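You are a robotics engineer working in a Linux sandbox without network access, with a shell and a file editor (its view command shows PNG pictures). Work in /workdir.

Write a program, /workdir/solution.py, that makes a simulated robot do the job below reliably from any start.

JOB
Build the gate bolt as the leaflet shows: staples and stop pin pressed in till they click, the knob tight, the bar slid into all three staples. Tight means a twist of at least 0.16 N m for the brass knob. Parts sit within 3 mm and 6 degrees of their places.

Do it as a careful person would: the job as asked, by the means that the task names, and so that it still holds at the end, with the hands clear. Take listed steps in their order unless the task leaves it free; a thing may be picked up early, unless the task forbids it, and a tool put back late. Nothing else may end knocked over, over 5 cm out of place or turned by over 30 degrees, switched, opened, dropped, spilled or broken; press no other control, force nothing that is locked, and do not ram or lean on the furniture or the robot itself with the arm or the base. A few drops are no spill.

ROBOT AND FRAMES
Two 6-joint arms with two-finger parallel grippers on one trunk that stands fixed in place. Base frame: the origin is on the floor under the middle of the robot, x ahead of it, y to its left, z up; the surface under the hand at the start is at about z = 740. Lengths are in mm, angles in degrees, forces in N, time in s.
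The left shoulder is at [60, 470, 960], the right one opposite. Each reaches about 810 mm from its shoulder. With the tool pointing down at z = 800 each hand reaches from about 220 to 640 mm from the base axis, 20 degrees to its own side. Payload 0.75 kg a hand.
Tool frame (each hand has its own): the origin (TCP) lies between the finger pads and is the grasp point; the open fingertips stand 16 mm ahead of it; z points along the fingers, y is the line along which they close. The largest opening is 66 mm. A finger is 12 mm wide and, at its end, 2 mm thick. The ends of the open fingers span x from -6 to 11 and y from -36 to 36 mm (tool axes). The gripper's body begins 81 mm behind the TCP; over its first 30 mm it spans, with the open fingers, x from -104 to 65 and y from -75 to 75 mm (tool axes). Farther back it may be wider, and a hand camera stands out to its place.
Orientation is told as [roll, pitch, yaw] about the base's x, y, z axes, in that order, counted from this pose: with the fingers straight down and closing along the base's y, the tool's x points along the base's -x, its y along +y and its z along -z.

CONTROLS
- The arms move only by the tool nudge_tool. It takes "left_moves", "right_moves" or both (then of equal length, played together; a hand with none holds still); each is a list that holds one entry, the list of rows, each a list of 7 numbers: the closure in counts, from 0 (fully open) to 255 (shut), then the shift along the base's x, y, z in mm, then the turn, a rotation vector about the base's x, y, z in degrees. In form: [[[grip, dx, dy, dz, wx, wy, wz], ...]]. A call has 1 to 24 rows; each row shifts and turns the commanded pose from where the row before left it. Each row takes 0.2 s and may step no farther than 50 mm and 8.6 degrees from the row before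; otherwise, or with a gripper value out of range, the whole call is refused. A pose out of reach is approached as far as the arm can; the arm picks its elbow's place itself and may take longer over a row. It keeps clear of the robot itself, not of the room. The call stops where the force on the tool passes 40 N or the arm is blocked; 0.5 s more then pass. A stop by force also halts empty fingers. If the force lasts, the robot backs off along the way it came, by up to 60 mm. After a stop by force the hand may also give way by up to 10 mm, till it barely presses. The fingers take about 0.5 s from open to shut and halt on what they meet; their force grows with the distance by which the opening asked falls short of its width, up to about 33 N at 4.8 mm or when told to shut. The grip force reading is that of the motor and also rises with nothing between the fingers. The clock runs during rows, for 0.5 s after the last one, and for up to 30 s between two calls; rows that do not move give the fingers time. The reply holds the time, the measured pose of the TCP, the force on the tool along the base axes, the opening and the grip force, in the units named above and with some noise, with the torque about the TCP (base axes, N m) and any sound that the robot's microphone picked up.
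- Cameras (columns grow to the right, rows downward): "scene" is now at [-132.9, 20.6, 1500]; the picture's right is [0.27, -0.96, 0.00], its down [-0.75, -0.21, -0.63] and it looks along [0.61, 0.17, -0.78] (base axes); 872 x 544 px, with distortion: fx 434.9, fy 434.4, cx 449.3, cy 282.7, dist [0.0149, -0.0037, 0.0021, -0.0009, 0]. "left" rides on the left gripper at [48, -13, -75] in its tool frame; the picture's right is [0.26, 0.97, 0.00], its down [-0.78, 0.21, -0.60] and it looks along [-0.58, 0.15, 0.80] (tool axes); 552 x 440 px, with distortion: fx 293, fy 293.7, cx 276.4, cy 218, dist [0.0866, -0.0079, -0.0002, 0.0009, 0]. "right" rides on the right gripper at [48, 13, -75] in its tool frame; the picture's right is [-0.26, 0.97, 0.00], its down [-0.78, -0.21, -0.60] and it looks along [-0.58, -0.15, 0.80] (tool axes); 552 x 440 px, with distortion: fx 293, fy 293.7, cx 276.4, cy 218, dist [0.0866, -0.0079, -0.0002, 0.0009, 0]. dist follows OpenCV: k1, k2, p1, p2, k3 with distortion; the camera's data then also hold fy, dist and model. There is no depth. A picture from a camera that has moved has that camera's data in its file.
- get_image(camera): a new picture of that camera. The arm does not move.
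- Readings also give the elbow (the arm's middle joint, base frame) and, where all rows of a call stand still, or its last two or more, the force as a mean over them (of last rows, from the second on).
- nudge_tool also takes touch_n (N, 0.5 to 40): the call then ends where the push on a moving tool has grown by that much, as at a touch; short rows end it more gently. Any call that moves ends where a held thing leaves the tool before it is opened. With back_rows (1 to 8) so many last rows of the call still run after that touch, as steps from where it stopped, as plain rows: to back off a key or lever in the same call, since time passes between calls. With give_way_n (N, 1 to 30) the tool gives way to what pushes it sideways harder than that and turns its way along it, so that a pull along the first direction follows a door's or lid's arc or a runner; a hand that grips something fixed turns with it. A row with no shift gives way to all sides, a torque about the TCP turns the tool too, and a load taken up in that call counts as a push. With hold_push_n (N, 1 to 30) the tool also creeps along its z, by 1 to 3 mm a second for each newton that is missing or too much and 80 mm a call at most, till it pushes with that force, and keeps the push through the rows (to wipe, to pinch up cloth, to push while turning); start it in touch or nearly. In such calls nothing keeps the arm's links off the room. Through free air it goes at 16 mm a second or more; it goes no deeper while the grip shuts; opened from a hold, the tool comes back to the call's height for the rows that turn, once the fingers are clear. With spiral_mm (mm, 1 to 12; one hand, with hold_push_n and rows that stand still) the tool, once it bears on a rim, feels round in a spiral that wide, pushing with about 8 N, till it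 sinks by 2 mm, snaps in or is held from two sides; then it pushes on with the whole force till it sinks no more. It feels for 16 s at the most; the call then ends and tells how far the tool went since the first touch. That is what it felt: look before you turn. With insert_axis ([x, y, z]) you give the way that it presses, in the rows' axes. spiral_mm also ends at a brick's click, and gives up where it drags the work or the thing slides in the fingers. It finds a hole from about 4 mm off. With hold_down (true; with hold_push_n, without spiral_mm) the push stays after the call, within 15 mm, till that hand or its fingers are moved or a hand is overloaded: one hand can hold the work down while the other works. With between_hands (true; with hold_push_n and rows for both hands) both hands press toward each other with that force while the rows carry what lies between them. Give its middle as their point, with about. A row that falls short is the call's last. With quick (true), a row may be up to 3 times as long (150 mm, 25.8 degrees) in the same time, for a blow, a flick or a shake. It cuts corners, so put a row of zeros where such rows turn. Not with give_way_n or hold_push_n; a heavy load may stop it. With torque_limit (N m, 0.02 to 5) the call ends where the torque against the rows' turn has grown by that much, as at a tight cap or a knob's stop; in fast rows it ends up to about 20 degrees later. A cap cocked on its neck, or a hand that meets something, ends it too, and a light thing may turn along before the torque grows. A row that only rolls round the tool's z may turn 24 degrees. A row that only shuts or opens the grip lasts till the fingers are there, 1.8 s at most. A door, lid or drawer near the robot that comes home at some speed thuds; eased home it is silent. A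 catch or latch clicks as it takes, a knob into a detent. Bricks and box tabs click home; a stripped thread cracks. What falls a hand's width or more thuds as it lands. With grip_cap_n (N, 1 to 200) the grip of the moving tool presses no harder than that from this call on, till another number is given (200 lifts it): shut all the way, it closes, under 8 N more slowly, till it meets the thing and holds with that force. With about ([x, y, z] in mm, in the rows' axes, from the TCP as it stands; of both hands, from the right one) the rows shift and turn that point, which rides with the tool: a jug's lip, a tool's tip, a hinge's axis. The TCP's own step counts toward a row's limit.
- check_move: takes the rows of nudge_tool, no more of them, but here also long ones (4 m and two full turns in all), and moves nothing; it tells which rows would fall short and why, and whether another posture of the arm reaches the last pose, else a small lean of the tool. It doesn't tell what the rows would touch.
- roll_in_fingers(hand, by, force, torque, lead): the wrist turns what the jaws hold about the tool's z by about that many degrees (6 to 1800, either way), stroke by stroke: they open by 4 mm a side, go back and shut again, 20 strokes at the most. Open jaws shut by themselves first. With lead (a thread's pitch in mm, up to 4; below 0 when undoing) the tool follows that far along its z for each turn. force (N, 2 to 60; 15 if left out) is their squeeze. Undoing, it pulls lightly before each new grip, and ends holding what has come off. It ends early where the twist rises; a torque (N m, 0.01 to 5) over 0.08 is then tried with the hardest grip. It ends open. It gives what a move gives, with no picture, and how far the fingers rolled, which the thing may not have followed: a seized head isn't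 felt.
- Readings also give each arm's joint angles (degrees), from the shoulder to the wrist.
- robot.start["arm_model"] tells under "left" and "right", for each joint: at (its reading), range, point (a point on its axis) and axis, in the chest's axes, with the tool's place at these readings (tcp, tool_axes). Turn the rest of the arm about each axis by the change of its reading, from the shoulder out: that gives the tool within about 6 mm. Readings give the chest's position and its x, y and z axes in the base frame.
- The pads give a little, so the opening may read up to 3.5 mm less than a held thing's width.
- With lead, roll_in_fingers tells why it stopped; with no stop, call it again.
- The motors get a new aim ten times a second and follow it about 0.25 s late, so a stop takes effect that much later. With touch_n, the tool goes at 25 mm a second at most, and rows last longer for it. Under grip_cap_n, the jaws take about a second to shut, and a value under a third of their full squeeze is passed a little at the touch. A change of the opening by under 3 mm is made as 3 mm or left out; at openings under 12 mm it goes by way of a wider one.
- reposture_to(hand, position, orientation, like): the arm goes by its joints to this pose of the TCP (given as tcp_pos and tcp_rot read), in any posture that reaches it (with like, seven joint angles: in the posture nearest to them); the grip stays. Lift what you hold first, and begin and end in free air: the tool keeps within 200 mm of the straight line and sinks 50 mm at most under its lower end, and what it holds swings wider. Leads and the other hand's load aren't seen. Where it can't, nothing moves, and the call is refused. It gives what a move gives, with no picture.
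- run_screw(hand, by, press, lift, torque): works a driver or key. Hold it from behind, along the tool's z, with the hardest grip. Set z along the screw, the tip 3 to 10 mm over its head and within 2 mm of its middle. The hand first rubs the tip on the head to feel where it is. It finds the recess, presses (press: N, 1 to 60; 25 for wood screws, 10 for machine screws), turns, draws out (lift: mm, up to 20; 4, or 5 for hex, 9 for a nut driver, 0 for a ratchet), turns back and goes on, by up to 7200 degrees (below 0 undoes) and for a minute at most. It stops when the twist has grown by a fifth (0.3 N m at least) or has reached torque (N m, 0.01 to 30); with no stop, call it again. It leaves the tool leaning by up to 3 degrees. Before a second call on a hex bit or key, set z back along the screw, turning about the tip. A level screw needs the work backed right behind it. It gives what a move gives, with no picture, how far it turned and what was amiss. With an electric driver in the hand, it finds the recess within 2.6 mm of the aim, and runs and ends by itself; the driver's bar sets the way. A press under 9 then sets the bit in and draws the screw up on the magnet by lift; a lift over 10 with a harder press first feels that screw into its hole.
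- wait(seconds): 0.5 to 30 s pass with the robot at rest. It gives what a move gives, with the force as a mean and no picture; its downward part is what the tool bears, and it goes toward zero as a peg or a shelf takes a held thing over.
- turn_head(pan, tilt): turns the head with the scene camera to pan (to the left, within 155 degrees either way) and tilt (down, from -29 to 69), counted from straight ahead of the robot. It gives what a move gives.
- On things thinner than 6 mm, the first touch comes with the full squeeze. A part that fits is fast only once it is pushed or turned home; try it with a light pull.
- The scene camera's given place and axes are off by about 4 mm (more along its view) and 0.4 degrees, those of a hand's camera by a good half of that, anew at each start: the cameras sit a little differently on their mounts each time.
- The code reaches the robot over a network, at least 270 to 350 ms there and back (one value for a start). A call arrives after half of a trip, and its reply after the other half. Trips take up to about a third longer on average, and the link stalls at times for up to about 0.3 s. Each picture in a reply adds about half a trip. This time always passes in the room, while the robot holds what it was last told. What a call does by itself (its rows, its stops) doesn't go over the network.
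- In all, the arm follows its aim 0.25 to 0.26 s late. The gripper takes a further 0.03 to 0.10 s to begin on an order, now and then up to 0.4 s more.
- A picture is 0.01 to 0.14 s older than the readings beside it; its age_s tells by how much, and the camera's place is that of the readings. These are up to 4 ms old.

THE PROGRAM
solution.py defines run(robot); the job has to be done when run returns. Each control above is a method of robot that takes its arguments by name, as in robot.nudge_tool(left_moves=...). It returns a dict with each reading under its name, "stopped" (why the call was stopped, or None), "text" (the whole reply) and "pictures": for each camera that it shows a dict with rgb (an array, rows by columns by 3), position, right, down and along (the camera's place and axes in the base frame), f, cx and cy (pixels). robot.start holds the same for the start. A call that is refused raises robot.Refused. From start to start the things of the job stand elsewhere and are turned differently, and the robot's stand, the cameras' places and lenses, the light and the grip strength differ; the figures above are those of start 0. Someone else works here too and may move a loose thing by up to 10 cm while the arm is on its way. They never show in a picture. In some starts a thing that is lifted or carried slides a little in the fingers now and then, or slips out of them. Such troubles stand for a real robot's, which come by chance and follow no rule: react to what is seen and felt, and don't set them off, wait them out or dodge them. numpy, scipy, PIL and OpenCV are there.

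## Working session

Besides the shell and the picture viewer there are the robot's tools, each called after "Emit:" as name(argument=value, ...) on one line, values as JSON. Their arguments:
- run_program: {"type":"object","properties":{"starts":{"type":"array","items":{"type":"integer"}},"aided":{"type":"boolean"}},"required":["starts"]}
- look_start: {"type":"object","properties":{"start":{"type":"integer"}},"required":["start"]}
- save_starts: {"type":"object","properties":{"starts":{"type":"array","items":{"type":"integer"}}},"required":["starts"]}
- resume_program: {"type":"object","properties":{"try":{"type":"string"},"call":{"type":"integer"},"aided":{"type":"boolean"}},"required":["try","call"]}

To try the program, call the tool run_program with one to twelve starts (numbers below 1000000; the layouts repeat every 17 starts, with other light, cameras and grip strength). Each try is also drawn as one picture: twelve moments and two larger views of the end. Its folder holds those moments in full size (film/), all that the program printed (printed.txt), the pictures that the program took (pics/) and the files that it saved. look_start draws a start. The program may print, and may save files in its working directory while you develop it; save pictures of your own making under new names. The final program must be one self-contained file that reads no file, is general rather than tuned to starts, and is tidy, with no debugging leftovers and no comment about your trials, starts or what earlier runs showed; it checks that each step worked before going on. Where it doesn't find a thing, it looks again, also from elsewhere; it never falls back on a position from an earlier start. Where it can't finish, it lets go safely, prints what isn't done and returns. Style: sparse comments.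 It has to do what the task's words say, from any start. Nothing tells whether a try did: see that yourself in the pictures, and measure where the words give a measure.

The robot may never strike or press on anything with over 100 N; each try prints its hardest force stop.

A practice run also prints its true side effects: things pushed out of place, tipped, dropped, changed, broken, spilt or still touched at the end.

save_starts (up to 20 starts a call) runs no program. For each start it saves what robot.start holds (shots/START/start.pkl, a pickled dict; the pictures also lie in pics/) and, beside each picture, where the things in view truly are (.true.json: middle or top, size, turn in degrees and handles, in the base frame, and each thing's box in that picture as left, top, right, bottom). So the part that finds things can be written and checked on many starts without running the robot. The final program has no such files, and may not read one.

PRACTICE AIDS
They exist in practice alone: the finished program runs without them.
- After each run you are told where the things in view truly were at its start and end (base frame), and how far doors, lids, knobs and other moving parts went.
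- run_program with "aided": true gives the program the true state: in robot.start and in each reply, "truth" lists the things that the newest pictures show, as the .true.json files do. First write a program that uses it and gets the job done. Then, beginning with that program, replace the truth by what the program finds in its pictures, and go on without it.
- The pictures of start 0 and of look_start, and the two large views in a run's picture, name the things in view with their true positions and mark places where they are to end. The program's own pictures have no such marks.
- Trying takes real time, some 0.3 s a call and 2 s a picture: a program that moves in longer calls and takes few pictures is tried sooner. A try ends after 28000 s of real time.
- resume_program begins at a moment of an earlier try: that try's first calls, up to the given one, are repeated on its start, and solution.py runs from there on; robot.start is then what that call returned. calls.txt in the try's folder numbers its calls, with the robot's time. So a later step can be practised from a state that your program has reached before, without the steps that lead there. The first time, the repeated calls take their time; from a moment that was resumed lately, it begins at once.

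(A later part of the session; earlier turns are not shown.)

```bash
cd /workdir && cat src/e_arm.py src/f_room.py
```

```text
REACH = 585.0
SLACK = np.array([0.33, 0.9, 0.5, 0.15, 0.15, 0.35])
STIFFNESS = np.array([80, 220, 260, 55, 75, 30]) * RAD


class Trouble(Exception):
    pass


class Arm:
    """One arm. Poses given to it and taken from it are true poses, corrected by its calibration."""

    def __init__(self, robot, hand, cal):
        self.robot, self.hand, self.cal = robot, hand, cal
        self.grip, self.sounds = 0, []
        self.part = self.hold = None
        self.read(robot.start)
        self.aim, self.bias = self.q.copy(), np.zeros(6)

    def read(self, reply):
        self.reply = reply
        tilt = Rotation.from_euler('xyz', reply[self.hand + '_tcp_rot'], degrees=True).as_matrix()
        q = np.delete(np.array(reply[self.hand + '_joint angles'], float), 2)
        self.q = joints_at(self.hand, pose(reply[self.hand + '_tcp_pos'], tilt) @ DOWN, q)
        self.opening = reply[self.hand + '_opening']
        self.sounds += [line for line in reply['text'].splitlines() if line.startswith('heard')]

    @property
    def tool(self):
        return self.pose_at(self.q)

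    @property
    def tip(self):
        return apply(self.tool, TIP)

    def pose_at(self, q):
        return self.cal.base[self.hand] @ forward(self.hand, q + self.cal.of(self.hand)[:6])[0]

    def solve(self, M):
        q = inverse(self.hand, self.cal.unbase[self.hand] @ M)
        return None if q is None else q - self.cal.of(self.hand)[:6]

    def ease(self, *poses):
        """How far the postures stay from the joints' limits and from a straight elbow or wrist, in degrees."""
        least = 90
        for M in poses:
            q = self.solve(M)
            if q is None:
                return -90
            waist, lift, elbow, roll, pitch, spin = q.tolist()
            least = min(least, 120 - abs(waist), 2 * (66 - lift), lift + 60, elbow - 36, 165 - elbow,
                        160 - abs(roll), 1.5 * (pitch - 16), 121 - pitch, 168 - abs(spin))
        return least

    def look(self):
        view = View(self.robot.get_image(camera=self.hand)['pictures'][self.hand])
        view.camera, view.state = self.hand, joints_at(self.hand, view.told @ inv(MOUNT[self.hand]), self.q)
        view.eye = self.cal.eye(self.hand, view.state)[0]
        view.tool = view.eye @ inv(self.cal.mount(self.hand))
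        view.hidden = view.mask(placed(fingers(self.opening), view.tool), 3)
        return view

    def send(self, aims, still=0, **options):
        """Commands a series of joint angles. Returns why the move was stopped, if it was."""
        steps, last = [], self.aim
        for aim in aims:
            poses = [forward(self.hand, q)[0] for q in [last] + self.sweep(aim, last, 45, 8)]
            steps += [np.r_[b[:3, 3] - a[:3, 3], rotvec(b[:3, :3] @ a[:3, :3].T)] for a, b in zip(poses, poses[1:])]
            last = aim
        rows = [[float(self.grip)] + [round(float(x), 3) for x in step] for step in steps + [np.zeros(6)] * still]
        self.aim = last
        for k in range(0, len(rows), 24):
            self.read(self.robot.nudge_tool(**{self.hand + '_moves': [rows[k:k + 24]]}, **options))
            if self.reply['stopped'] or 'out of reach' in self.reply['text']:
                self.aim, self.bias = self.q.copy(), np.zeros(6)
                return self.reply['stopped'] or 'it fell short'

    def follow(self, path):
        """Each joint is led by its friction slack while it moves. What it then still misses is kept as its bias."""
        points = forward(self.hand, path[-1])[1]
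        slack = 0.85 * SLACK * [1, 0.2 + 0.8 * norm((points[3] - points[0])[:2]) / 480, 1, 1, 1, 1]
        lead, last, aims = np.zeros(6), self.q, []
        for q in path:
            step = q - last
            lead = lead + np.clip(abs(step) / 0.05, 0, 1) ** 2 * (np.sign(step) * slack - lead)
            aims.append(q + self.bias + lead)
            last = q
        stopped = self.send(aims + [aims[-1]] * 2 + [path[-1] + self.bias])
        if stopped:
            raise Trouble(f'the {self.hand} arm was stopped: {stopped}')
        self.bias = self.aim - self.q

    def line(self, M, step=25, swing=5):
        A = self.tool
        far, turned = gap(A, M)
        n = int(np.ceil(max(far / step, turned / swing, 1)))
        path = [self.solve(between(A, M, t)) for t in np.arange(1, n + 1) / n]
        if any(q is None for q in path):
            raise Trouble('a pose is out of reach')
        return list(np.unwrap([self.q] + path, axis=0, period=360)[1:])

    def sweep(self, q1, q0=None, step=35, swing=6.5):
        q0 = self.q if q0 is None else q0
        parts = 8 if abs(q1 - q0).max() > 10 else 1
        poses = [forward(self.hand, q0 + (q1 - q0) * t)[0] for t in np.linspace(0, 1, parts + 1)]
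        rate = max(max(far / step, turned / swing) for far, turned in map(gap, poses, poses[1:]))
        n = int(np.ceil(max(parts * rate, 1)))
        return [q0 + (q1 - q0) * t for t in np.arange(1, n + 1) / n]

    def raised(self, q, height):
        """The joints for the same pose higher up, drawn in as far as the reach demands."""
        M = shift(z=height) @ self.pose_at(q)
        wrist = apply(M, -HAND * EZ) - shoulder(self.hand)
        M[:3, 3] -= wrist * max(0, 1 - REACH / norm(wrist))
        high = self.solve(M)
        return q + wrap(high - q) if height else q

    def route(self, goal, things):
        """Joint angles that lead to the goal, over the things where need be."""
        X = np.r_[BODY, finger_points(self.opening), apply(self.hold, self.part.skin) if self.part else finger_points(65.9 * (1 - self.grip / 255))]
        room = lambda qs: clearance(spread([self.pose_at(q) for q in qs], X), things)
        need = min(30, room([self.q]) - 1, room([goal]) - 1)
        best = None
        for rise, fall in ((0, 0), (40, 40), (80, 80), (80, 140), (140, 80), (140, 140), (200, 200)):
            a, b = self.raised(self.q, rise), self.raised(goal, fall)
            middle = self.sweep(b, a)
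            path = (self.sweep(a) if rise else []) + middle + (self.sweep(goal, b) if fall else [])
            margin = min(room(path) - need, room(middle) - min(35, 10 + 2.5 * len(middle)))
            if best is None or margin > best[0]:
                best = margin, path
            if margin >= 0:
                break
        return best[1]

    def travel(self, M, things):
        goal = self.solve(M)
        if goal is None:
            raise Trouble('a pose is out of reach')
        self.follow(self.route(goal, things))

    def miss(self, M, point=TIP):
        return np.r_[apply(M, point) - apply(self.tool, point), rotvec(M[:3, :3] @ self.tool[:3, :3].T)]

    def trim(self, M, point, tolerance):
        """The joint angles that bring a point of the tool to its place, moving the stickier joints least."""
        A, points, axes = forward(self.hand, self.q + self.cal.of(self.hand)[:6])
        J = np.c_[np.cross(axes, apply(A, point) - points) * RAD, axes].T / tolerance[:, None]
        miss, best = self.miss(M, point) / tolerance, None
        for big in itertools.product((0, 1), repeat=3):
            free = np.r_[big, 1, 1, 1]
            step = solve((J * free).T @ (J * free) + 0.1 * np.eye(6), (J * free).T @ miss)
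            cost = norm(miss - J @ step) ** 2 + 0.35 * sum(big)
            if best is None or cost < best[0]:
                best = cost, self.q + step
        return best[1]

    def settle(self, M, within=0.7, height=None, point=TIP, tries=7):
        tolerance = np.array([within, within, height or within, 1.5 * within + 0.3, 1.5 * within + 0.3, within + 0.1])
        for _ in range(tries):
            miss = self.miss(M, point)
            if max(norm(miss[:2]) / within, *abs(miss / tolerance)) < 1:
                return True
            far = norm(miss[:3]) > 4 or norm(miss[3:]) > 3
            self.follow(self.line(M, 8, 3) if far else [self.trim(M, point, tolerance)])
        return False

    def lower(self, M, point=TIP, step=2.5):
        """Goes down to a pose in small, corrected steps until it meets something. Returns how far it stays above."""
        free, stalls = self.bias, 0
        above = -self.miss(M, point)[2]
        while above > 0.4 and stalls < 3:
            self.follow([self.trim(shift(z=max(above - step, -0.5)) @ M, point, np.array([0.6, 0.6, 0.7, 1.2, 1.2, 0.7]))])
            above, before = -self.miss(M, point)[2], above
            stalls = stalls + 1 if before - above < 0.5 else 0
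            if before - above > 0.6 * step:
                free = self.bias
        self.relax(free)
        return above

    def relax(self, bias):
        self.bias = bias
        self.send([self.q + bias], still=1)

    def rise(self, height, back=0):
        self.follow(self.line(self.pose_at(self.raised(self.solve(self.tool @ shift(z=-back)), height)), 12))

    def lean(self, force, point=TIP):
        """The joint offsets that make a point of the tool push with a force."""
        M, points, axes = forward(self.hand, self.q)
        return np.cross(axes, apply(M, point) - points) @ force / 1000 / STIFFNESS

    def open_to(self, width):
        grip, self.grip = self.grip, float(np.clip(255 * (1 - width / 65.9), 0, 255))
        if grip != self.grip or abs(self.opening - width) > 3:
            self.send([], still=3)


class Thing:
    """`lying` is its pose on a point of the table. `carry` lists grips to move it with, `mount` those to build it in with."""

    def __init__(self, name, shape, lying=np.eye(4), carry=(), mount=None):
        self.name, self.shape, self.lying, self.pose = name, shape, lying, lying
        self.carry, self.mount = carry, mount or carry
        solids = [X for X, material in shape if material not in ('hole', 'steel')]
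        self.lo, self.hi = np.array([X.min(0) for X in solids]), np.array([X.max(0) for X in solids])
        self.middle = (self.lo.min(0) + self.hi.max(0)) / 2
        self.radius = norm(self.hi.max(0) - self.middle)

    def skin(self):
        return np.concatenate([lattice(*np.c_[lo, hi].ravel(), 12) for lo, hi in zip(self.lo, self.hi)])

    @property
    def centre(self):
        return apply(self.pose, self.middle)

    def at(self, M):
        other = copy.copy(self)
        other.pose = M
        return other

    def distance(self, X, horizon=60):
        X = X[norm(X - self.centre, axis=1) < self.radius + horizon]
        if not len(X):
            return horizon
        X = apply(inv(self.pose), X)[:, None]
        out = np.maximum(self.lo - X, X - self.hi)
        return min(horizon, (norm(np.maximum(out, 0), axis=2) + np.minimum(out.max(2), 0)).min())


def spread(poses, X):
    poses = np.reshape(poses, (-1, 4, 4))
    return (np.einsum('pij,nj->pni', poses[:, :3, :3], X) + poses[:, None, :3, 3]).reshape(-1, 3)


def finger_points(opening):
    return np.concatenate([FINGER * [1, s, 1] + [0, s * opening / 2, 0] for s in (1, -1)])


def clearance(X, things, table=True):
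    return min([X[:, 2].min() - TABLE if table else 60] + [thing.distance(X) for thing in things])


def grasp(point, approach, closing):
    """The tool's pose with the ends of the fingers at a point."""
    z = np.asarray(approach, float) / norm(approach)
    y = closing - z * (z @ closing)
    R = np.c_[np.cross(y, z), y, z] / [norm(y), norm(y), 1]
    return pose(point - R @ TIP, R)


Grip = collections.namedtuple('Grip', 'pose width opening weight')


def grips(point, down, across, width, tilts, gaps=(8, 4.5), weight=1.0, rise=0.0):
    """Grips across a part. A leaning tool is set higher by `rise` times the sine of its lean."""
    return [Grip(grasp(point - down * rise * abs(np.sin(tilt * RAD)), rot(across * tilt) @ down, across * sign), width,
                 min(width + 2 * gap, 65.9), weight * (1 - abs(tilt) / 70) * (1 if gap == gaps[0] else 0.8))
            for tilt in tilts for sign in (1, -1) for gap in gaps]


def slanted(point, width):
    """The grip on a lying part that leaves the hand clear of the board once the part stands upright."""
    approach = rot(40 * EY) @ EX
    return [Grip(grasp(point, approach, np.cross(EX, approach)), width, width + 2 * gap, weight) for gap, weight in ((8, 1), (4.5, 0.8))]


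def plate_grips(x, across, width):
    return grips((x, 0, 1), -EZ, across, width, (0, 8, -8, 16, -16, 24, -24), (8,), 1 - abs(x) / 25, 4.9)


def bar_grips(x):
    return grips((x, 0, -1.5), -EZ, EY, 18, (0, 10, -10, 20, -20, 30, -30), (7, 4.5), rise=4.9)


def on_side(height, middle):
    return shift(z=height) @ turn(y=90) @ shift(z=-middle)


LEANS = (0, 12, -12, 24, -24, 36, -36)
KINDS = {thing.name: thing for thing in (
    Thing('board', BOARD, shift(z=BOARD_H)),
    Thing('rack', RACK),
    Thing('rest', REST),
    Thing('back plate', BACK, carry=[grip for x in (0, 10, -10) for grip in plate_grips(x, EY, 54)]),
    Thing('keeper plate', KEEPER, carry=plate_grips(0, EY, 54) + plate_grips(0, EX, 52)),
    Thing('bar', BAR, shift(z=6), bar_grips(0)),
    Thing('knob', KNOB, on_side(13, 12.8), grips((7, 0, 21), EX, EY, 26, LEANS) + grips((2, 0, 12.8), EX, EZ, 39.6, LEANS[:3], weight=0.4),
          slanted((2.5, 0, 18.5), 26)),
    Thing('staple', STAPLE, on_side(7, 1.1), grips((5, 0, 8), EX, EY, 32, LEANS, rise=4.9) + grips((4, 0, 15.7), EX, EZ, 5, LEANS[:3], (5,), 0.5),
          slanted((0, 0, 9), 32)),
    Thing('pin', PIN, on_side(8, 5), grips((5, 0, 9), EX, EY, 16, LEANS, rise=3) + grips((2, 0, 5), EX, EZ, 34, LEANS[:3], weight=0.4),
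          slanted((2, 0, 9), 16)))}
ROBOT = Thing('robot', [(box(0, 188, -700, 700, 700, 842), 'metal')] + [(box(0, 203, y - 90, y + 90, 700, 900), 'metal') for y in (-470, 470)])


def best_of(options, bound, exact):
    """The option whose exact merit is highest and above zero. `bound` is a quick upper limit of that merit."""
    top, choice = 0, None
    for limit, option in sorted(((bound(option), option) for option in options), key=lambda pair: -pair[0]):
        if limit <= top:
            break
        merit = min(limit, exact(option))
        if merit > top:
            top, choice = merit, option
    return choice


def leeway(M, opening, things):
    """How much room the hand has at a pose and on its way down to it. Zero is the least that will do."""
    tips = clearance(spread([shift(z=z) @ M for z in (3, 12)], finger_points(opening)), things, table=False)
    return min(3 * (tips - 2), clearance(spread([M, shift(z=30) @ M], BODY), things) - 7)
```

```bash
cd /workdir && cat src/h_find.py src/j_job.py
```

```text
# What each kind is told by: material, step and range of the turns tried, size of a map cell, width of the rim compared with it.
LOOKS = {'board': ('wood', 6, 180, 4, 14), 'rack': ('wood', 6, 180, 4, 14), 'rest': ('wood', 6, 180, 3, 9),
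         'back plate': ('steel', 8, 180, 3, 10), 'bar': ('steel', 4, 180, 3, 10), 'keeper plate': ('steel', 10, 180, 3, 10),
         'knob': ('brass', 20, 360, 2, 7), 'staple': ('metal', 15, 360, 2, 6), 'pin': ('metal', 20, 360, 2, 6)}
LEANING = ('back plate', 'keeper plate', 'bar')


def level_grid(middle, half, cell):
    x, y = np.meshgrid(*[middle[k] + cell * np.arange(-(half[k] // cell), half[k] // cell + 1) for k in (0, 1)], indexing='ij')
    return np.stack([x, y, np.full_like(x, middle[2], float)], -1)


def matches(view, thing, middle, half, count=1, fine=1.0):
    """The likeliest poses of a thing that lies within `half` of a point of a surface, by how it stands out from its rim."""
    material, step, span, cell, rim = LOOKS[thing.name]
    cell *= fine
    size = int((thing.radius + rim + 12) / cell)
    level = middle[2] + apply(thing.lying, thing.middle)[2]
    grid = level_grid((*middle[:2], level), np.add(half, size * cell), cell)
    uv = view.project(grid)
    seen = ~covered(view.hidden, uv.reshape(-1, 2)).reshape(grid.shape[:2])
    if not seen.any():
        return []
    image = sample(view.maps[material], uv)
    around = [cv2.blur(a.astype(np.float32), (15, 15)) for a in (image * seen, seen)]
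    image = np.where(seen, image, (around[0] + 0.02 * np.median(image[seen])) / (around[1] + 0.02)).astype(np.float32)
    eye, scores, yaws = view.eye[:3, 3], [], np.arange(0, span, step)
    for yaw in yaws:
        whole, inside = np.zeros((2, 2 * size + 1, 2 * size + 1), np.uint8)
        for X, kind in placed(thing.shape, pose(middle, (0, 0, yaw)) @ thing.lying):
            X = eye + (X - eye) * ((level - eye[2]) / (X[:, 2:] - eye[2]))
            hull = cv2.convexHull(((X - middle)[:, 1::-1] / cell + size).astype(np.float32))[:, 0]
            paint(whole, hull)
            if kind != 'hole':
                paint(inside, hull, int(material != 'wood' or kind == 'wood'))
        ring = cv2.dilate(whole, cv2.getStructuringElement(cv2.MORPH_ELLIPSE, (2 * int(rim / cell) + 1,) * 2)) - whole
        scores.append(cv2.matchTemplate(image, (inside / inside.sum() - ring / ring.sum()).astype(np.float32), cv2.TM_CCORR))
    best, yaw, spots = np.max(scores, 0), yaws[np.argmax(scores, 0)], grid[size:-size, size:-size]
    best[~seen[size:-size, size:-size]] = 0
    found = []
    for _ in range(count):
        k = np.unravel_index(np.argmax(best), best.shape)
        found.append((float(best[k]), pose((*spots[k][:2], middle[2]), (0, 0, yaw[k])) @ thing.lying))
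        best[norm(spots - spots[k], axis=2) < 22] = 0
    return found


def table_and_leaflet(view):
    """The view with all but the free table top hidden, and the leaflet that stands on it."""
    def hull(mask, size, share):
        mask = cv2.morphologyEx(mask.astype(np.uint8), cv2.MORPH_OPEN, np.ones((size, size)))
        blobs = cv2.findContours(mask, cv2.RETR_EXTERNAL, cv2.CHAIN_APPROX_NONE)[0]
        if not blobs:
            raise Trouble('the table and the leaflet are not in sight')
        least = share * max(map(cv2.contourArea, blobs))
        return cv2.convexHull(np.concatenate([blob for blob in blobs if cv2.contourArea(blob) >= least]))[:, 0]

    grid = level_grid((550, 0, TABLE), (320, 860), 4)
    uv = view.project(grid)
    green, steel, light = (sample(view.maps[name], uv) for name in ('green', 'steel', 'light'))
    green = cv2.blur(green, (5, 5)) > 0.5 * np.percentile(green[:, 130:300], 65)
    light -= np.median(light[green])
    corners = hull(green & (light > -1), 15, 0.1)
    table, free = np.zeros(green.shape, np.uint8), np.zeros(view.size, np.uint8)
    paint(table, corners)
    paint(free, uv[corners[:, 1], corners[:, 0]])
    corners = hull((table > 0) & (steel > 0.6) & (light > -0.3) & (grid[..., 0] > 560), 2, 1)
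    paint(free, uv[corners[:, 1], corners[:, 0]], 0)
    view = copy.copy(view)
    view.hidden = cv2.dilate(1 - free, np.ones((5, 5), np.uint8))
    paint(table, corners, 2)
    sheet = grid[table == 2]
    foot = min((turn(z=yaw) for yaw in range(-30, 31)), key=lambda M: np.ptp(np.percentile(sheet @ M[:3, 0], (0, 12))))
    X = apply(inv(foot), sheet)
    X = X[X[:, 0] < X[:, 0].min() + 25]
    y0, y1 = X[:, 1].min() - 10, X[:, 1].max() + 10
    leaflet = Thing('leaflet', [(box(0, 60, y0, y1, 0, 120), 'paper'), (box(20, 140, y0, y1, 120, 275), 'paper')])
    return view, leaflet.at(foot @ shift(X[:, 0].min(), 0, TABLE))


def spot(view, thing, middle, half):
    """A large thing's likeliest pose, and how well it stands out."""
    score, M = matches(view, thing, np.add(middle, (0, 0, 7 * (thing.name in LEANING))), half)[0]
    doubt = [8, 8, 4 if thing.name in LEANING else 1.5, 0.3, 0.3, 8]
    fits = [fit([view], thing.shape, M @ turn(z=yaw), doubt, FINE) for yaw in (0, 180)]
    return score, max(fits, key=lambda found: found.score).pose


def specks(view, middle, half):
    """Small dark things, the plainest first: their scores and poses as a staple and as a pin."""
    found = sorted((match for name in ('staple', 'pin') for match in
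                    [(score, KINDS[name].at(M)) for score, M in matches(view, KINDS[name], middle, half, 8)]), key=lambda match: -match[0])
    groups = []
    for score, thing in found:
        group = next((g for g in groups if norm(next(iter(g.values()))[1].centre - thing.centre) < 24), None)
        if group is None:
            groups.append({thing.name: (score, thing)})
        else:
            group.setdefault(thing.name, (score, thing))
    return groups


def search(views, thing, reach=24):
    """The best fit of a thing near where it is taken to be."""
    leans = thing.name in LEANING
    doubt = [10, 10, 8, 12, 12, 10] if leans else [10, 10, 0.5, 0.3, 0.3, 15]
    base = thing.centre - EZ * apply(thing.lying, thing.middle)[2]
    starts = [M for _, M in matches(views[0], thing, base, (reach, reach), 1, 0.5)]
    if thing.name in ('bar', 'board', 'rack'):
        starts += [M @ turn(z=180) for M in starts]
    elif not leans:
        starts += [nudged(M @ pose(thing.middle), np.r_[0, 0, 0, 0, 0, yaw]) @ pose(-thing.middle) for M in starts for yaw in (180, 25, -25)]
    fits = [fit(views, thing.shape, M, doubt) for M in starts + [thing.pose]]
    return max(fits, key=lambda found: found.score)


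FLAT = np.array([5, 5, 0.5, 0.3, 0.3, 6])
PARKED = {hand: shift(250, -480 * SIDE[hand], 1050) @ DOWN for hand in SIDE}


class Job:
    """The left arm builds. The right arm only brings things within its reach."""

    def __init__(self, robot):
        self.robot, self.cal = robot, Calibration()
        self.left, self.right = (Arm(robot, hand, self.cal) for hand in SIDE)
        self.things, self.board = [], None

    def besides(self, thing):
        return [other for other in self.things if other is not thing]

    def park(self, arm):
        if gap(arm.tool, PARKED[arm.hand])[0] > 60:
            arm.travel(PARKED[arm.hand], self.things)

    def use(self, arm):
        self.park(self.right if arm is self.left else self.left)
        return arm

    def view_of(self, arm, point, distances=(190, 230, 290), unlike=()):
        """A picture of a point, from as nearly above as the arm allows and from another side than the views in `unlike`."""
        camera = MOUNT[arm.hand][:3, 3]
        ray = 0.25 * EX - camera / norm(camera)
        ray /= norm(ray)

        def bound(M):
            ease = arm.ease(M)
            if ease <= 0:
                return ease
            sight = point - apply(M, camera)
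            novelty = min([30] + [angle(sight, point - view.eye[:3, 3]) for view in unlike]) / 30
            return (min(ease, 12) * novelty * (distances[0] / norm(sight)) ** 1.5 * (1 - angle(sight, -EZ) / 100)
                    / (1 + norm(arm.solve(M) - arm.q) / 600))

        turns = [(turn(z=yaw) @ turn(x=lean) @ turn(y=tilt) @ DOWN)[:3, :3]
                 for yaw in range(0, 360, 30) for lean in (0, 20, -20) for tilt in range(-45, 46, 15)]
        M = best_of([pose(point - R @ (camera + ray * d), R) for R in turns for d in distances], bound,
                    lambda M: clearance(spread(M, np.r_[BODY, finger_points(66)]), self.things) - 30)
        if M is None:
            raise Trouble('there is no place to look from')
        self.use(arm).open_to(66)
        arm.travel(M, self.things)
        return arm.look()

    def locate(self, arm, thing):
        views = [self.view_of(arm, thing.centre)]
        leans = thing.name in ('back plate', 'keeper plate', 'bar')
        if leans:
            views.append(self.view_of(arm, thing.centre, unlike=views))
        found = search(views, thing, leans)
        if found.score < 0.3:
            raise Trouble(f'the {thing.name} is not where it was')
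        thing.pose = found.pose

    def confirm(self, view, thing, least=0.3):
        found = fit([view], thing.shape, thing.pose, FLAT)
        if found.score < least:
            raise Trouble(f'the {thing.name} has moved')
        thing.pose = found.pose

    def see_board(self, view):
        found = fit([view], self.board.shape, self.board.pose, [2, 2, 0.6, 0.15, 0.15, 0.6])
        if found.score < 0.4:
            raise Trouble('the board has moved')
        self.board.pose = found.pose

    def see_hold(self, arm, view):
        """Measures how the part sits in the fingers. They keep it centred, but it can slide and swing between them."""
        M, tips = view.tool @ arm.hold, view.tool @ pose(TIP)
        A = adjoint(pose(tips[:3, 3] - M[:3, 3], tips[:3, :3]))
        found = fit([view], arm.part.shape, M, A @ np.diag([1.5, 0.4, 1.5, 1, 3, 1]) ** 2 @ A.T)
        if found.score < 0.3:
            raise Trouble(f'the {arm.part.name} has slipped')
        arm.hold = inv(view.tool) @ found.pose

    def pick(self, arm, part, grip):
        self.use(arm).open_to(grip.opening)
        arm.travel(shift(z=38) @ part.pose @ grip.pose, self.things)
        self.confirm(arm.look(), part)
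        G = part.pose @ grip.pose
        arm.settle(shift(z=10) @ G, 1.5, 3)
        arm.settle(G, 1.0, 0.7, tries=4)
        if norm(arm.miss(G)[:3]) > 3.5:
            raise Trouble(f'the fingers did not get down beside the {part.name}')
        off = untwist(pose(-TIP) @ inv(arm.tool) @ G @ pose(TIP)) * [1, 0, 1, 0, 1, 0]
        arm.open_to(0)
        if not -4.5 < arm.opening - grip.width < 2:
            raise Trouble(f'the grip on the {part.name} failed')
        arm.part, arm.hold, arm.taken = part, pose(TIP) @ twist(off) @ pose(-TIP) @ inv(grip.pose), grip
        self.things.remove(part)
        arm.rise(35)

    def release(self, arm):
        part, arm.part = arm.part, None
        part.pose = arm.tool @ arm.hold
        self.things.append(part)
        arm.open_to(arm.opening + 9)

    def put_down(self, arm, M):
        part = arm.part
        arm.travel(shift(z=25) @ M @ inv(arm.hold), self.things)
        arm.settle(shift(z=5) @ M @ inv(arm.hold), 2)
        arm.lower(M @ inv(arm.hold))
        self.release(arm)
        part.pose = shift(z=M[2, 3] - part.pose[2, 3]) @ part.pose
        arm.rise(35)

    def plan_mount(self, part, seats):
        """A grip of the left hand with which the part can be both taken and seated, and that seat."""
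        arm, others = self.left, self.besides(part)

        def ends(option):
            grip, seat = option
            return part.pose @ grip.pose, shift(z=4) @ self.board.pose @ seat @ grip.pose

        def exact(option):
            (start, end), grip = ends(option), option[0]
            return grip.weight * min(leeway(start, grip.opening, others), leeway(end, grip.width + 8, others))

        return best_of(itertools.product(part.mount, seats), lambda option: option[0].weight * min(arm.ease(*ends(option)), 18), exact)

    def plan_move(self, part, keep_free=()):
        """An arm, a grip and a free place on the table where the left hand can take the part for building."""
        others = self.besides(part)
        ready = sorted(part.mount, key=lambda grip: -grip.weight)[:2]
        places = [pose((x, y, TABLE), (0, 0, yaw)) @ part.lying
                  for x in range(295, 530, 28) for y in range(-90, 560, 28) for yaw in range(0, 360, 30)]
        places = [(M, max(self.left.ease(M @ grip.pose) for grip in ready) - 4) for M in places]
        places = [(M, min(ease, 16)) for M, ease in places if ease > 0]
        takes = [(arm, grip, min(arm.ease(part.pose @ grip.pose), 16)) for arm in (self.left, self.right) for grip in part.carry]
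        takes = [(arm, grip, min(ease, leeway(part.pose @ grip.pose, grip.opening, others))) for arm, grip, ease in takes if ease > 0]
        takes = sorted((take for take in takes if take[2] > 0), key=lambda take: -take[1].weight * take[2])[:14]

        @functools.cache
        def room(k):
            X = apply(places[k][0], part.skin)
            free = min(clearance(X, others, table=False) - 14, clearance(X, keep_free, table=False) - 14, X[:, 0].min() - 272)
            return free if free <= 0 else min(free, max(leeway(places[k][0] @ grip.pose, grip.opening, others) for grip in ready))

        def weight(option):
            (_, grip, _), k = option
            return grip.weight / (1 + gap(places[k][0], part.pose)[0] / 2000)

        def bound(option):
            (arm, grip, merit), k = option
            return weight(option) * min(merit, places[k][1], arm.ease(places[k][0] @ grip.pose))

        def exact(option):
            (_, grip, _), k = option
            return room(k) if room(k) <= 0 else weight(option) * min(room(k), leeway(places[k][0] @ grip.pose, grip.width + 9, others))

        choice = best_of(itertools.product(takes, range(len(places))), bound, exact)
        if choice is None:
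            raise Trouble(f'there is no way to move the {part.name}')
        return choice[0][0], choice[0][1], places[choice[1]][0]

    def nearer_arm(self, thing):
        return self.left if norm((thing.centre - shoulder('left'))[:2]) < 640 or thing.centre[1] > 0 else self.right

    def move(self, part, keep_free=()):
        arm, grip, place = self.plan_move(part, keep_free)
        self.pick(arm, part, grip)
        self.put_down(arm, place)

    def fetch(self, part, seats):
        """Takes a part in the left hand, if need be after laying it elsewhere. Returns the seat that suits the grip."""
        for _ in range(3):
            self.locate(self.nearer_arm(part), part)
            plan = self.plan_mount(part, seats)
            if plan:
                self.pick(self.left, part, plan[0])
                return plan[1]
            self.move(part)
        raise Trouble(f'there is no good grip on the {part.name}')

    def over(self, seat, height):
        return shift(z=height) @ self.board.pose @ seat @ inv(self.left.hold)

    def sight(self):
        arm = self.left
        view = arm.look()
        self.see_hold(arm, view)
        self.see_board(view.without(placed(arm.part.shape, view.tool @ arm.hold), 4))

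    def insert(self, seat, touch, enough, deep):
        """Lowers the held part into its seat. The heights are above the seat: first contact, safe to let go, lowest aim."""
        arm = self.left
        arm.travel(self.over(seat, touch + 28), self.things)
        for _ in range(4):
            arm.settle(self.over(seat, touch + 10), 2, 3)
            self.sight()
            point = apply(arm.hold, (0, 0, arm.part.lo[:, 2].min()))
            arm.settle(self.over(seat, touch + 3), 0.7, 1.5, point)
            if deep + arm.lower(self.over(seat, deep), point) < enough:
                return
            arm.rise(10)
        raise Trouble(f'the {arm.part.name} does not go in')

    def build_in(self, part, seat):
        self.things.remove(part)
        self.board.__dict__.update(Thing('board', self.board.shape + placed(part.shape, seat), self.board.lying).at(self.board.pose).__dict__)

    def press(self, top):
        """Presses with the shut fingers on a point until something clicks."""
        arm = self.left
        options = [(grasp(top - rot(across * tilt) @ np.cross(EZ, across) * 4 * np.sign(tilt), rot(across * tilt) @ -EZ, across), 1 - abs(tilt) / 50)
                   for across in (rot(a * EZ) @ EX for a in range(0, 360, 30)) for tilt in (0, 8, -8, 16, -16, 24, -24, 32, -32)]
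        choice = best_of(options, lambda o: o[1] * min(arm.ease(o[0]), 18) / (1 + norm(arm.solve(o[0]) - arm.q) / 2000) if arm.ease(o[0]) > 0 else 0,
                         lambda o: o[1] * leeway(shift(z=6) @ o[0], 0, self.things))
        if choice is None:
            raise Trouble('there is no room to press')
        G = choice[0]
        point = apply(inv(G), top)
        arm.open_to(0)
        arm.travel(shift(z=25) @ G, self.things)
        arm.settle(shift(z=4) @ G, 0.9, 1.5, point)
        free, heard, start = arm.bias, len(arm.sounds), arm.q
        for force in (7, 13, 19, 25, 31):
            aim = arm.trim(shift(z=-arm.miss(G, point)[2]) @ G, point, np.array([2, 2, 1, 3, 3, 3])) + arm.lean(-force * EZ, point)
            stopped = arm.send([(arm.aim + aim) / 2, aim], still=4)
            if stopped or arm.sounds[heard:]:
                break
        level = apply(arm.tool, point)[2]
        arm.relax(free)
        arm.rise(30)
        return level, arm.sounds[heard:]
```

```bash
cd /workdir && cat dev.py L && cat solution.py
```

```text
import sys,pickle,glob,time,json,os
for _f in sorted(glob.glob('/workdir/src/*.py')): exec(compile(open(_f).read(),_f,'exec'))
np.set_printoptions(precision=2,suppress=True,linewidth=170)
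def log(*a):
    with open('log.txt','a') as f: print(*a,file=f)
def draw(v,shape,z=2,im=None,col=(0,0,255),M=np.eye(4)):
    if im is None:im=cv2.resize((255*(v.rgb[:,:,::-1]/255)**.75).astype(np.uint8),None,fx=z,fy=z,interpolation=cv2.INTER_CUBIC)
    for u in v.outline(shape,M)[1]:cv2.circle(im,tuple(np.round(((u+.5)*z-.5)*8).astype(int)),5,col,-1,cv2.LINE_AA,3)
    return im
def cut(im,uv,z,w,h=None):
    h=h or w;return cv2.getRectSubPix(im,(w,h),(float(uv[0]*z),float(uv[1]*z)))
def sheet(ims,cols,out='/workdir/v/a.png'):
    ims=list(ims)
    H=max(i.shape[0] for i in ims);W=max(i.shape[1] for i in ims)
    ims=[np.pad(i,((0,H-i.shape[0]),(0,W-i.shape[1]),(0,0))) for i in ims]
    while len(ims)%cols:ims.append(np.zeros_like(ims[0]))
    cv2.imwrite(out,np.vstack([np.hstack(ims[k:k+cols]) for k in range(0,len(ims),cols)]))
def pack(v):
    return dict(rgb=v.rgb,position=v.told[:3,3],right=v.told[:3,0],down=v.told[:3,1],along=v.told[:3,2],f=v.K[0,0],fy=v.K[1,1],cx=v.K[0,2],cy=v.K[1,2],dist=v.dist,extra={k:getattr(v,k) for k in ('camera','state','eye','opening','tool','hidden') if hasattr(v,k)})
def unpack(p):
    v=View(p);v.__dict__.update(p.get('extra',{}));return v
def roughmask(v):
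    m=((v.maps['steel']>.6)&(v.maps['light']<np.percentile(v.maps['light'],2)+1.1)).astype(np.uint8);t=np.zeros_like(m)
    for poly in ([(0,110),(180,110),(180,170),(20,440),(0,440)],[(320,195),(335,162),(380,165),(552,260),(552,440),(380,440)]):
        p=np.array(poly)
        if v.camera=='right':p=p*[-1,1]+[552,0]
        cv2.fillPoly(t,[p],1)
    v.hidden=cv2.dilate(m&t,np.ones((7,7),np.uint8));return v
class Counted:
    def __init__(s,r,n=0):s.r=r;s.n=n;s.start=r.start;s.Refused=r.Refused
    def __getattr__(s,k):
        if k.startswith('__') or k in('r','truth','last'):raise AttributeError(k)
        f=getattr(s.r,k)
        def g(**a):
            s.n+=1;r=f(**a);s.last=r
            if isinstance(r,dict) and r.get('truth'):s.truth=r['truth']
            return r
        return g
    def __getstate__(s):return {'n':s.n}
    def __setstate__(s,d):s.__dict__.update(d)

KIND={'oak show board':BOARD,'back plate':BACK,'keeper plate':KEEPER,'slide bar':BAR,'guide staple':STAPLE,'brass knob':KNOB,'stop pin':PIN,'plate rest':REST,'staple rack':RACK}
NAME={'oak show board':'board','back plate':'back plate','keeper plate':'keeper plate','slide bar':'bar','guide staple':'staple','brass knob':'knob','stop pin':'pin','plate rest':'rest','staple rack':'rack'}
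def from_truth(t):
    n=t['name'];c=np.array(t['centre'],float);Z=turn(z=t['yaw'])
    if n=='leaflet':return None
    if n in('guide staple','brass knob','stop pin'):M=pose(c)@Z@turn(y=90)@shift(z={'g':-1.1,'b':-12.8,'s':-5}[n[0]])
    elif n=='oak show board':M=pose([c[0],c[1],768])@Z
    elif n=='slide bar':M=pose(c)@Z
    else:M=pose(c)@Z@shift(z=-t['size'][2]/2)
    return KINDS[NAME[n]].at(M)
def snap(a,name):
    v=a.look();pickle.dump(pack(v),open(f'view_{name}.pkl','wb'));return v
def show(a,tag=''):
    r=a.reply;h=a.hand
    log(tag,'tip',apply(a.tool,TIP),'F',np.array(r[h+'_wrist_force']),'M',np.array(r[h+'_moment']),'o',a.opening,'g',r[h+'_grasp_force'],'t',r['t'],'stop',r['stopped'])
def save(name,robot,*state):pickle.dump((robot.n,state),open(f'ck_{name}.pkl','wb'));log('ck',name,robot.n)
def tru(robot,name):
    return [(t['centre'],t['yaw'],t['tilt'],t['foot_top_z']) for t in robot.truth if name in t['name']]
def film(a,name,shapes=()):
    v=snap(a,name);im=draw(v,[],2)
    for s in shapes:im=draw(v,s,2,im)
    cv2.imwrite(f'f_{name}.png',im);return v

def best(a,cands):
    return max(cands,key=lambda c:min(a.ease(c[0]),25)-c[1])[0]
def sound(a):
    t=[l for l in a.reply['text'].split('\n') if not l.startswith(('left','right','chest','head','t:'))]
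    if t:log('   TEXT',t)
def load(robot,path):
    n,state=pickle.load(open('/workdir/runs/'+path+'.pkl','rb'));state[0].place_bases();return (Counted(robot,n),*state)
def resume_arm(robot,h,cal):
    a=Arm(robot,h,cal);a.grip=int(np.clip(255*(1-a.opening/65.9),0,255)) if robot.start[h+'_grasp_force']<10 else 255;return a

# ---- tracing
import traceback
_fit=fit;TR={'n':0,'depth':0,'fits':[],'job':None}
def fit(views,shape,guess,spread,reaches=NEAR,start=None):
    f=_fit(views,shape,guess,spread,reaches,start);TR['fits'].append((views,shape,guess,f));TR['fits']=TR['fits'][-200:];return f
def brief(x):
    if isinstance(x,Arm):return x.hand
    if isinstance(x,Thing):return x.name+str(np.round(x.centre).astype(int))
    if isinstance(x,Grip):return f'grip(z{np.round(x.pose[:3,2],2)},o{x.opening:.0f},w{x.weight:.2f})'
    if isinstance(x,np.ndarray) and x.shape==(4,4):return f'@{np.round(x[:3,3],1)}'
    if isinstance(x,np.ndarray):return str(np.round(x,1)) if x.size<8 else '[..]'
    if isinstance(x,list) and len(x)>4:return ''
    if isinstance(x,(tuple,list)):return '('+','.join(map(brief,x[:4]))+')'
    if isinstance(x,(float,np.floating)):return f'{x:.2f}'
    if isinstance(x,(int,str,bool,np.bool_)) or x is None:return str(x)
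    return type(x).__name__
def traced(cls,name,pics=False,after=None):
    if not hasattr(cls,name):return
    f=getattr(cls,name)
    def g(self,*a,**k):
        n0=self.robot.n;ind='  '*TR['depth'];t0=time.process_time()
        if pics:TR['fits']=[]
        if name in HEAD:log(f'{ind}{n0} > {name}',*map(brief,a))
        TR['depth']+=1;r=None
        try:
            r=f(self,*a,**k);return r
        except Trouble as e:
            r='!! '+str(e);raise
        finally:
            TR['depth']-=1;dt=time.process_time()-t0
            if self.robot.n>n0 or name not in('park','open_to'):log(f'{ind}{n0}-{self.robot.n} {name}',*([] if name in HEAD else map(brief,a)),'=>',brief(r),after(self,a,k) if after else '',f'cpu{dt:.1f}' if dt>1.5 else '')
            if pics and TR['fits']:
                by={}
                for x in TR['fits']:
                    key=(len(x[1]),id(x[0][0].rgb))
                    if key not in by or x[3].score>=by[key][3].score:by[key]=x
                ims={}
                for vs,sh,gs,ft in by.values():
                    log(f'{ind}    fit[{len(sh)}] s={ft.score:.2f} n={ft.count} d=',np.r_[ft.pose[:3,3]-gs[:3,3],rotvec(ft.pose[:3,:3]@gs[:3,:3].T)].round(1))
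                    for v in vs:ims[id(v.rgb)]=draw(v,sh,1.5,ims.get(id(v.rgb)),M=ft.pose)
                for j,im in enumerate(ims.values()):cv2.imwrite(f'f{self.robot.n:04d}_{name}{j}.jpg',im)
                pickle.dump([([pack(v) for v in vs],sh,gs,ft.pose) for vs,sh,gs,ft in by.values()],open(f'v{self.robot.n:04d}_{name}.pkl','wb'))
    setattr(cls,name,g)
HEAD=('pick','move','fetch','insert','press','put_down','locate_','mount_plate','mount_snap','mount_bar','mount_knob','pull','calibrate','slide','recover','bring_board')
for _n in HEAD+('plan_mount','plan_move','plan_pull','park'):traced(Job,_n)
for _n in('locate','confirm','sight','see_seated','see_bar','survey','find_board'):traced(Job,_n,True)
def _miss(a,ar,k):
    pt=k.get('point',next((x for x in ar[1:] if isinstance(x,np.ndarray)),TIP));return f"miss {a.miss(ar[0],pt).round(1)} F{a.reply[a.hand+'_wrist_force']}"
traced(Arm,'settle',after=_miss);traced(Arm,'lower',after=_miss);traced(Arm,'travel',after=lambda a,ar,k:f'q{a.q.round(0)} t{a.reply["t"]}')
traced(Arm,'open_to',after=lambda a,ar,k:f'o={a.opening}')
_read=Arm.read
def _r(a,reply):
    n=len(a.sounds);_read(a,reply)
    if a.sounds[n:] or reply.get('stopped'):log('      ***',a.robot.n,a.sounds[n:],reply.get('stopped'))
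Arm.read=_r
def keep(job,name):
    pickle.dump(job,open(f'ck_{name}.pkl','wb'));log('=== ck',name,job.robot.n)
def restore(robot,path):
    job=pickle.load(open('/workdir/runs/'+path+'.pkl','rb'));job.robot.__init__(robot,job.robot.n)
    for t in job.things+[a.part for a in(job.left,job.right) if a.part]:
        if t.name in KINDS and t.name!='board':t.__dict__.update(KINDS[t.name].at(t.pose).__dict__)
    return job
def truth(job,*names):
    job.robot.get_image(camera='scene')
    log('TRUTH',[(t['name'],t['centre'],t['yaw'],t['tilt'],t['foot_top_z']) for t in job.robot.truth if any(n in t['name'] for n in names)])
def one(job,name):return min((t for t in job.things if t.name==name),key=lambda t:-t.centre[1])
_send=Arm.send
def _s(a,aims,*ar,**k):
    r=_send(a,aims,*ar,**k)
    if TR.get('verbose') or abs(a.aim-a.q).max()>4:log('       send',a.robot.n,len(aims),'aim',a.aim.round(1),'q',a.q.round(1),'raw',a.reply[a.hand+'_joint angles'],[l for l in a.reply['text'].split('\n') if not l.startswith(('left_','right_','chest','head','t:'))])
    return r
Arm.send=_s
def resync(a):
    q=a.q.copy();r=a.reply;h=a.hand
    a.read(a.robot.reposture_to(hand=h,position=r[h+'_tcp_pos'],orientation=r[h+'_tcp_rot'],like=r[h+'_joint angles']));a.aim=q;a.bias=a.aim-a.q;log('resync',a.bias)
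def retry(job,f,n=3):
    for k in range(n):
        try:return f()
        except Trouble as e:
            log('TROUBLE',e)
            if k==n-1:raise
            for a in(job.left,job.right):
                if a.part:
                    if a.opening>3:raise
                    job.things.append(a.part);a.part=None
                if a.tip[2]<830:a.open_to(40);a.rise(40)
#!/bin/bash
# L run [grep -v pattern]
cat /workdir/runs/$1*/log.txt | grep -Ev "park .* None|${2:-zzzz}" | sed 's/(board[^)]*) //; s/=> None//; s/  */ /2g' | cut -c1-${W:-170}
import sys;sys.path.insert(0,'/workdir')
from dev import *
def run(robot):
    job=restore(robot,'018_start0/ck_back');a=job.left;job.things.append(ROBOT);a.rise(60);resync(a)
    for x in STAPLE_X:
        p=one(job,'staple');seat=retry(job,lambda:job.fetch(p,[shift(x,0,5)@turn(z=d) for d in(0,180)]));job.insert(seat,16,12,7);job.release(a);a.rise(25,15)
        job.press(apply(job.board.pose@seat,(0,0,19.7)));job.build_in(p,seat);truth(job,'staple','board');keep(job,f'staple{x:.0f}')
```

```bash
cd /workdir && ls runs | tail -30 && ls runs/024_start0 | head -50 && ls runs/024_start0/film; cat runs/011_start0/solution.py; cat runs/014_start0/solution.py
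```

```text
010_start0
011_start0
012_start0
013_start0
014_start0
015_start0
016_start0
017_start0
018_start0
019_start0
020_start0
021_start17
021_start18
021_start19
021_start20
021_start21
021_start22
021_start23
021_start24
021_start25
022_start26
022_start27
022_start28
022_start29
022_start30
022_start31
022_start32
022_start33
023_start0
024_start0
calls.txt
ck_staple-55.pkl
ck_staple35.pkl
f0153_locate0.jpg
f0156_confirm0.jpg
f0173_locate0.jpg
f0176_confirm0.jpg
f0187_sight0.jpg
f0212_locate0.jpg
f0216_confirm0.jpg
f0232_locate0.jpg
f0236_confirm0.jpg
f0246_sight0.jpg
f0269_locate0.jpg
f0272_confirm0.jpg
f0296_locate0.jpg
f0299_confirm0.jpg
film
film.png
log.txt
pics
printed.txt
solution.py
v0153_locate.pkl
v0156_confirm.pkl
v0173_locate.pkl
v0176_confirm.pkl
v0187_sight.pkl
v0212_locate.pkl
v0216_confirm.pkl
v0232_locate.pkl
v0236_confirm.pkl
v0246_sight.pkl
v0269_locate.pkl
v0272_confirm.pkl
v0296_locate.pkl
v0299_confirm.pkl
00_312s.png
01_313s.png
02_350s.png
03_370s.png
04_390s.png
05_430s.png
06_454s.png
07_507s.png
08_538s.png
09_547s.png
10_609s.png
11_640s.png
import sys;sys.path.insert(0,'/workdir')
from dev import *
def lookpose(h,t,dist,R,up):
    c=MOUNT[h][:3,3];d=-c/norm(c)+[up,0,0];d/=norm(d)
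    return pose(np.array(t)-R@(c+d*dist),R)
def run(robot):
    robot=Counted(robot)
    out=[];rng=np.random.default_rng(1);cal=Calibration()
    A={h:Arm(robot,h,cal) for h in SIDE}
    def park(a):a.follow(a.sweep(a.solve(shift(250,-480*SIDE[a.hand],1050)@DOWN)))
    for a in A.values():park(a)
    r=robot.get_image(camera='scene');v=View(r['pictures']['scene']);v.camera='scene';v.state=v.told;truth=r['truth'];out.append(('scene',pack(v),truth))
    B=[t for t in truth if t['name']=='oak show board'][0]
    f=max((fit([v],BOARD,pose([*B['centre'][:2],768],(0,0,B['yaw']+d)),[20,20,20,1,1,5]) for d in(0,180)),key=lambda f:f.score)
    k=cal.new_mark(pose([*B['centre'][:2],768],(0,0,heading(f.pose[:,0]))));cal.add(v,k,f)
    def goto(a,t,d0,d1,up=.3):
        for _ in range(300):
            R=(turn(z=rng.uniform(-110,110))@turn(x=rng.uniform(-15,15))@turn(y=rng.uniform(-30,40))@DOWN)[:3,:3]
            M=lookpose(a.hand,t,rng.uniform(d0,d1),R,rng.uniform(0,up));q=a.solve(M)
            pts=apply(M,[[0,35,16],[0,-35,16],[65,0,-80],[-104,0,-90]])
            if q is None or q[2]<40 or not 20<q[4]<115 or abs(q[5])>160 or pts[:,2].min()<795 or pts[:,0].max()>650:continue
            up_=a.raised(a.q,50);q1=a.raised(q,50)
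            if up_ is None or q1 is None or min(a.pose_at(x)[2,3] for x in a.sweep(q1,up_))<840:continue
            a.follow(a.sweep(up_)+a.sweep(q1,up_)+a.sweep(q,q1));return True
    for h,a in A.items():
        for i in range(9):
            if not goto(a,apply(cal.mark(k),[rng.uniform(-80,80),0,0]),180,300,.6):continue
            v=roughmask(a.look());C=cal.expect(v,k);best=None
            for j in range(14):
                f=fit([v],BOARD,cal.mark(k),[30,30,30,8,8,8],WIDE,nudged(cal.mark(k),rng.multivariate_normal(np.zeros(6),C)*(j>0)))
                if best is None or f.score>best.score:best=f
                if best.score>.85:break
            log(h,best.score,untwist(inv(cal.mark(k))@best.pose),np.sqrt(np.diag(C)))
            if best.score>.75:cal.add(v,k,best)
            out.append(('board',pack(v),None))
        log(cal.of(h))
        a.follow(a.sweep(a.raised(a.q,60)));park(a)
    pickle.dump((robot.n,cal,{h:a.aim for h,a in A.items()},truth),open('ck0.pkl','wb'));log('ck',robot.n)
    L,R=A['left'],A['right']
    # left gripper pointing towards -y/+x, seen from above by the right camera
    for roll in (0,90,180,-90):
        M=shift(400,40,890)@turn(z=-60)@turn(y=-90)@DOWN@turn(z=roll)
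        q=L.solve(M);log(roll,q)
        if abs(q[5])>178:q[5]=np.sign(q[5])*175
        L.follow(L.sweep(q));L.grip=0 if roll in(0,90) else 255;L.send([],still=4)
        for back,dist in((10,170),(90,260)):
            t=apply(L.tool,[0,0,-back]);Rr=(turn(z=70)@turn(y=-30)@DOWN)[:3,:3]
            best=None
            for yaw in range(-180,180,10):
                c=MOUNT['right'];E=pose(t+[0,0,dist+60],(turn(z=yaw)@turn(x=180))[:3,:3]);M=E@inv(c);q=R.solve(M)
                if q is None or q[2]<38 or not 15<q[4]<118 or abs(q[5])>160:continue
                cost=abs(q[5])/3+abs(q[3])/2+abs(q[4]-70)
                if best is None or cost<best[0]:best=cost,q
            if best:R.follow(R.sweep(best[1]));out.append(('grip',pack(R.look()),(L.tool,L.opening)))
    pickle.dump(out,open('log.pkl','wb'))
import sys;sys.path.insert(0,'/workdir')
from dev import *
def best(a,cands):
    return max(cands,key=lambda c:min(ease(a.solve(c[0])),25)-c[1])[0]
def run(robot):
    n,cal,aims,truth=pickle.load(open('/workdir/runs/011_start0/ck0.pkl','rb'));robot=Counted(robot,n)
    a=Arm(robot,'left',cal);things=[t for t in map(from_truth,truth) if t];T={t.name:t for t in things}
    B=cal.mark(0);a.grip=170
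    def see_board(B):
        v=a.look();f=max((fit([v],BOARD,B,[30,30,.5,.2,.2,15],WIDE,nudged(B,np.r_[np.random.normal(size=2)*8*(j>0),0,0,0,np.random.normal()*5*(j>0)])) for j in range(8)),key=lambda f:f.score)
        log('board',f.score,f.pose[:3,3],heading(f.pose[:,0]),tru(robot,'board'));return f.pose
    for peg,to in(((53,-19),(490,95)),((-73,-19),(500,215))):
        p=apply(B,[*peg,2.5]);rad=p-shoulder('left');rad[2]=0;rad/=norm(rad);tan=np.cross(EZ,rad)
        G=best(a,[(grasp(p,rot(-tan*t)@-EZ,tan*s),t/2) for s in(1,-1) for t in(0,10,20,30)]);log(G[:3,2],a.solve(G))
        a.travel(shift(z=40)@G,things);a.settle(shift(z=12)@G,1.5);a.settle(G,.8);show(a,'at');log(a.miss(G))
        a.shut(255);show(a,'shut');snap(a,'peg')
        G1=shift(*(np.array(to)-p[:2]))@G
        a.follow(a.line(G1,5));show(a,'pulled');log(a.miss(G1))
        a.shut(170);show(a,'open');a.follow(a.line(shift(z=90)@a.tool))
        r=(p-B[:3,3])[:2];d=np.array(to)-p[:2];log('r',r,'d',d);B0=B
        B=see_board(shift(*d*.8)@B);log('moved',B[:2,3]-B0[:2,3],heading(B[:,0])-heading(B0[:,0]))
    T['oak show board'].pose=B;save('dragged',robot,cal,things)
    # keeper
    K=T['keeper plate'];top=lambda M:best(a,[(M@grasp([0,0,1],rot(ax*t)@-EZ,ax*s),abs(t)/2) for ax in (EY,) for s in(1,-1) for t in(0,10,-10,20,-20)])
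    a.grip=0;a.travel(shift(z=70)@top(K.pose),things);v=a.look()
    f=max((fit([v],KEEPER,K.pose@turn(z=d),[8,8,1,1,1,10]) for d in(0,90)),key=lambda f:f.score);K.pose=f.pose;log('keeper',f.score,K.pose[:3,3],tru(robot,'keeper'))
    cands=[]
    for ax in(EX,EY):
        for s in(1,-1):
            for t in(0,8,-8,15,-15):
                for fl in(0,180):
                    g=grasp([0,0,1],rot(ax*t)@-EZ,ax*s);goal=B@shift(102)@turn(z=fl)
                    cands.append((min(ease(a.solve(K.pose@g)),ease(a.solve(goal@g)),25)-abs(t)/2+min(clearance(spread(K.pose@g,finger_points(66)),[T['plate rest']]),3)*3,g,goal))
    e,g,goal=max(cands,key=lambda c:c[0]);log(e,g)
    G=K.pose@g;a.travel(shift(z=40)@G,things);a.settle(shift(z=12)@G,1.5);a.settle(G,.8);show(a,'at');log(a.miss(G))
    H=inv(a.tool)@K.pose;a.shut(255);show(a,'shut');a.follow(a.line(shift(z=50)@a.tool));show(a,'lifted')
    v=film(a,'k1',[placed(KEEPER,a.tool@H)]);f=fit([v],KEEPER,a.tool@H,[3,3,3,5,5,5]);log('inhand',f.score,untwist(inv(a.tool@H)@f.pose));H=inv(a.tool)@f.pose
    a.travel(shift(z=30)@goal@inv(H),[t for t in things if t is not K]);a.settle(shift(z=22)@goal@inv(H),1.5)
    v=film(a,'k2',[placed(KEEPER,a.tool@H),placed(BOARD,B)]);f=fit([v.without(placed(KEEPER,a.tool@H))],BOARD,B,[3,3,1,.3,.3,1]);log('board',f.score,untwist(inv(B)@f.pose));goal=f.pose@inv(B)@goal;B=f.pose
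    f=fit([v],KEEPER,a.tool@H,[1,1,1,2,2,2]);log('inhand',f.score,untwist(inv(a.tool@H)@f.pose));H=inv(a.tool)@f.pose
    a.settle(shift(z=11)@goal@inv(H),.6);log('hover',untwist(inv(goal)@a.tool@H))
    for z in(8,5,2,0,-1):a.follow(a.line(shift(z=z)@goal@inv(H),3));log(z,untwist(inv(goal)@a.tool@H));show(a)
    film(a,'k3',[placed(KEEPER,goal),placed(BOARD,B)])
    a.shut(10);a.follow(a.line(shift(z=70)@a.tool));film(a,'k4',[placed(KEEPER,goal),placed(BOARD,B)]);log(tru(robot,'keeper'),tru(robot,'board'))
    K.pose=goal;T['oak show board'].pose=B;save('keeper',robot,cal,things)
```

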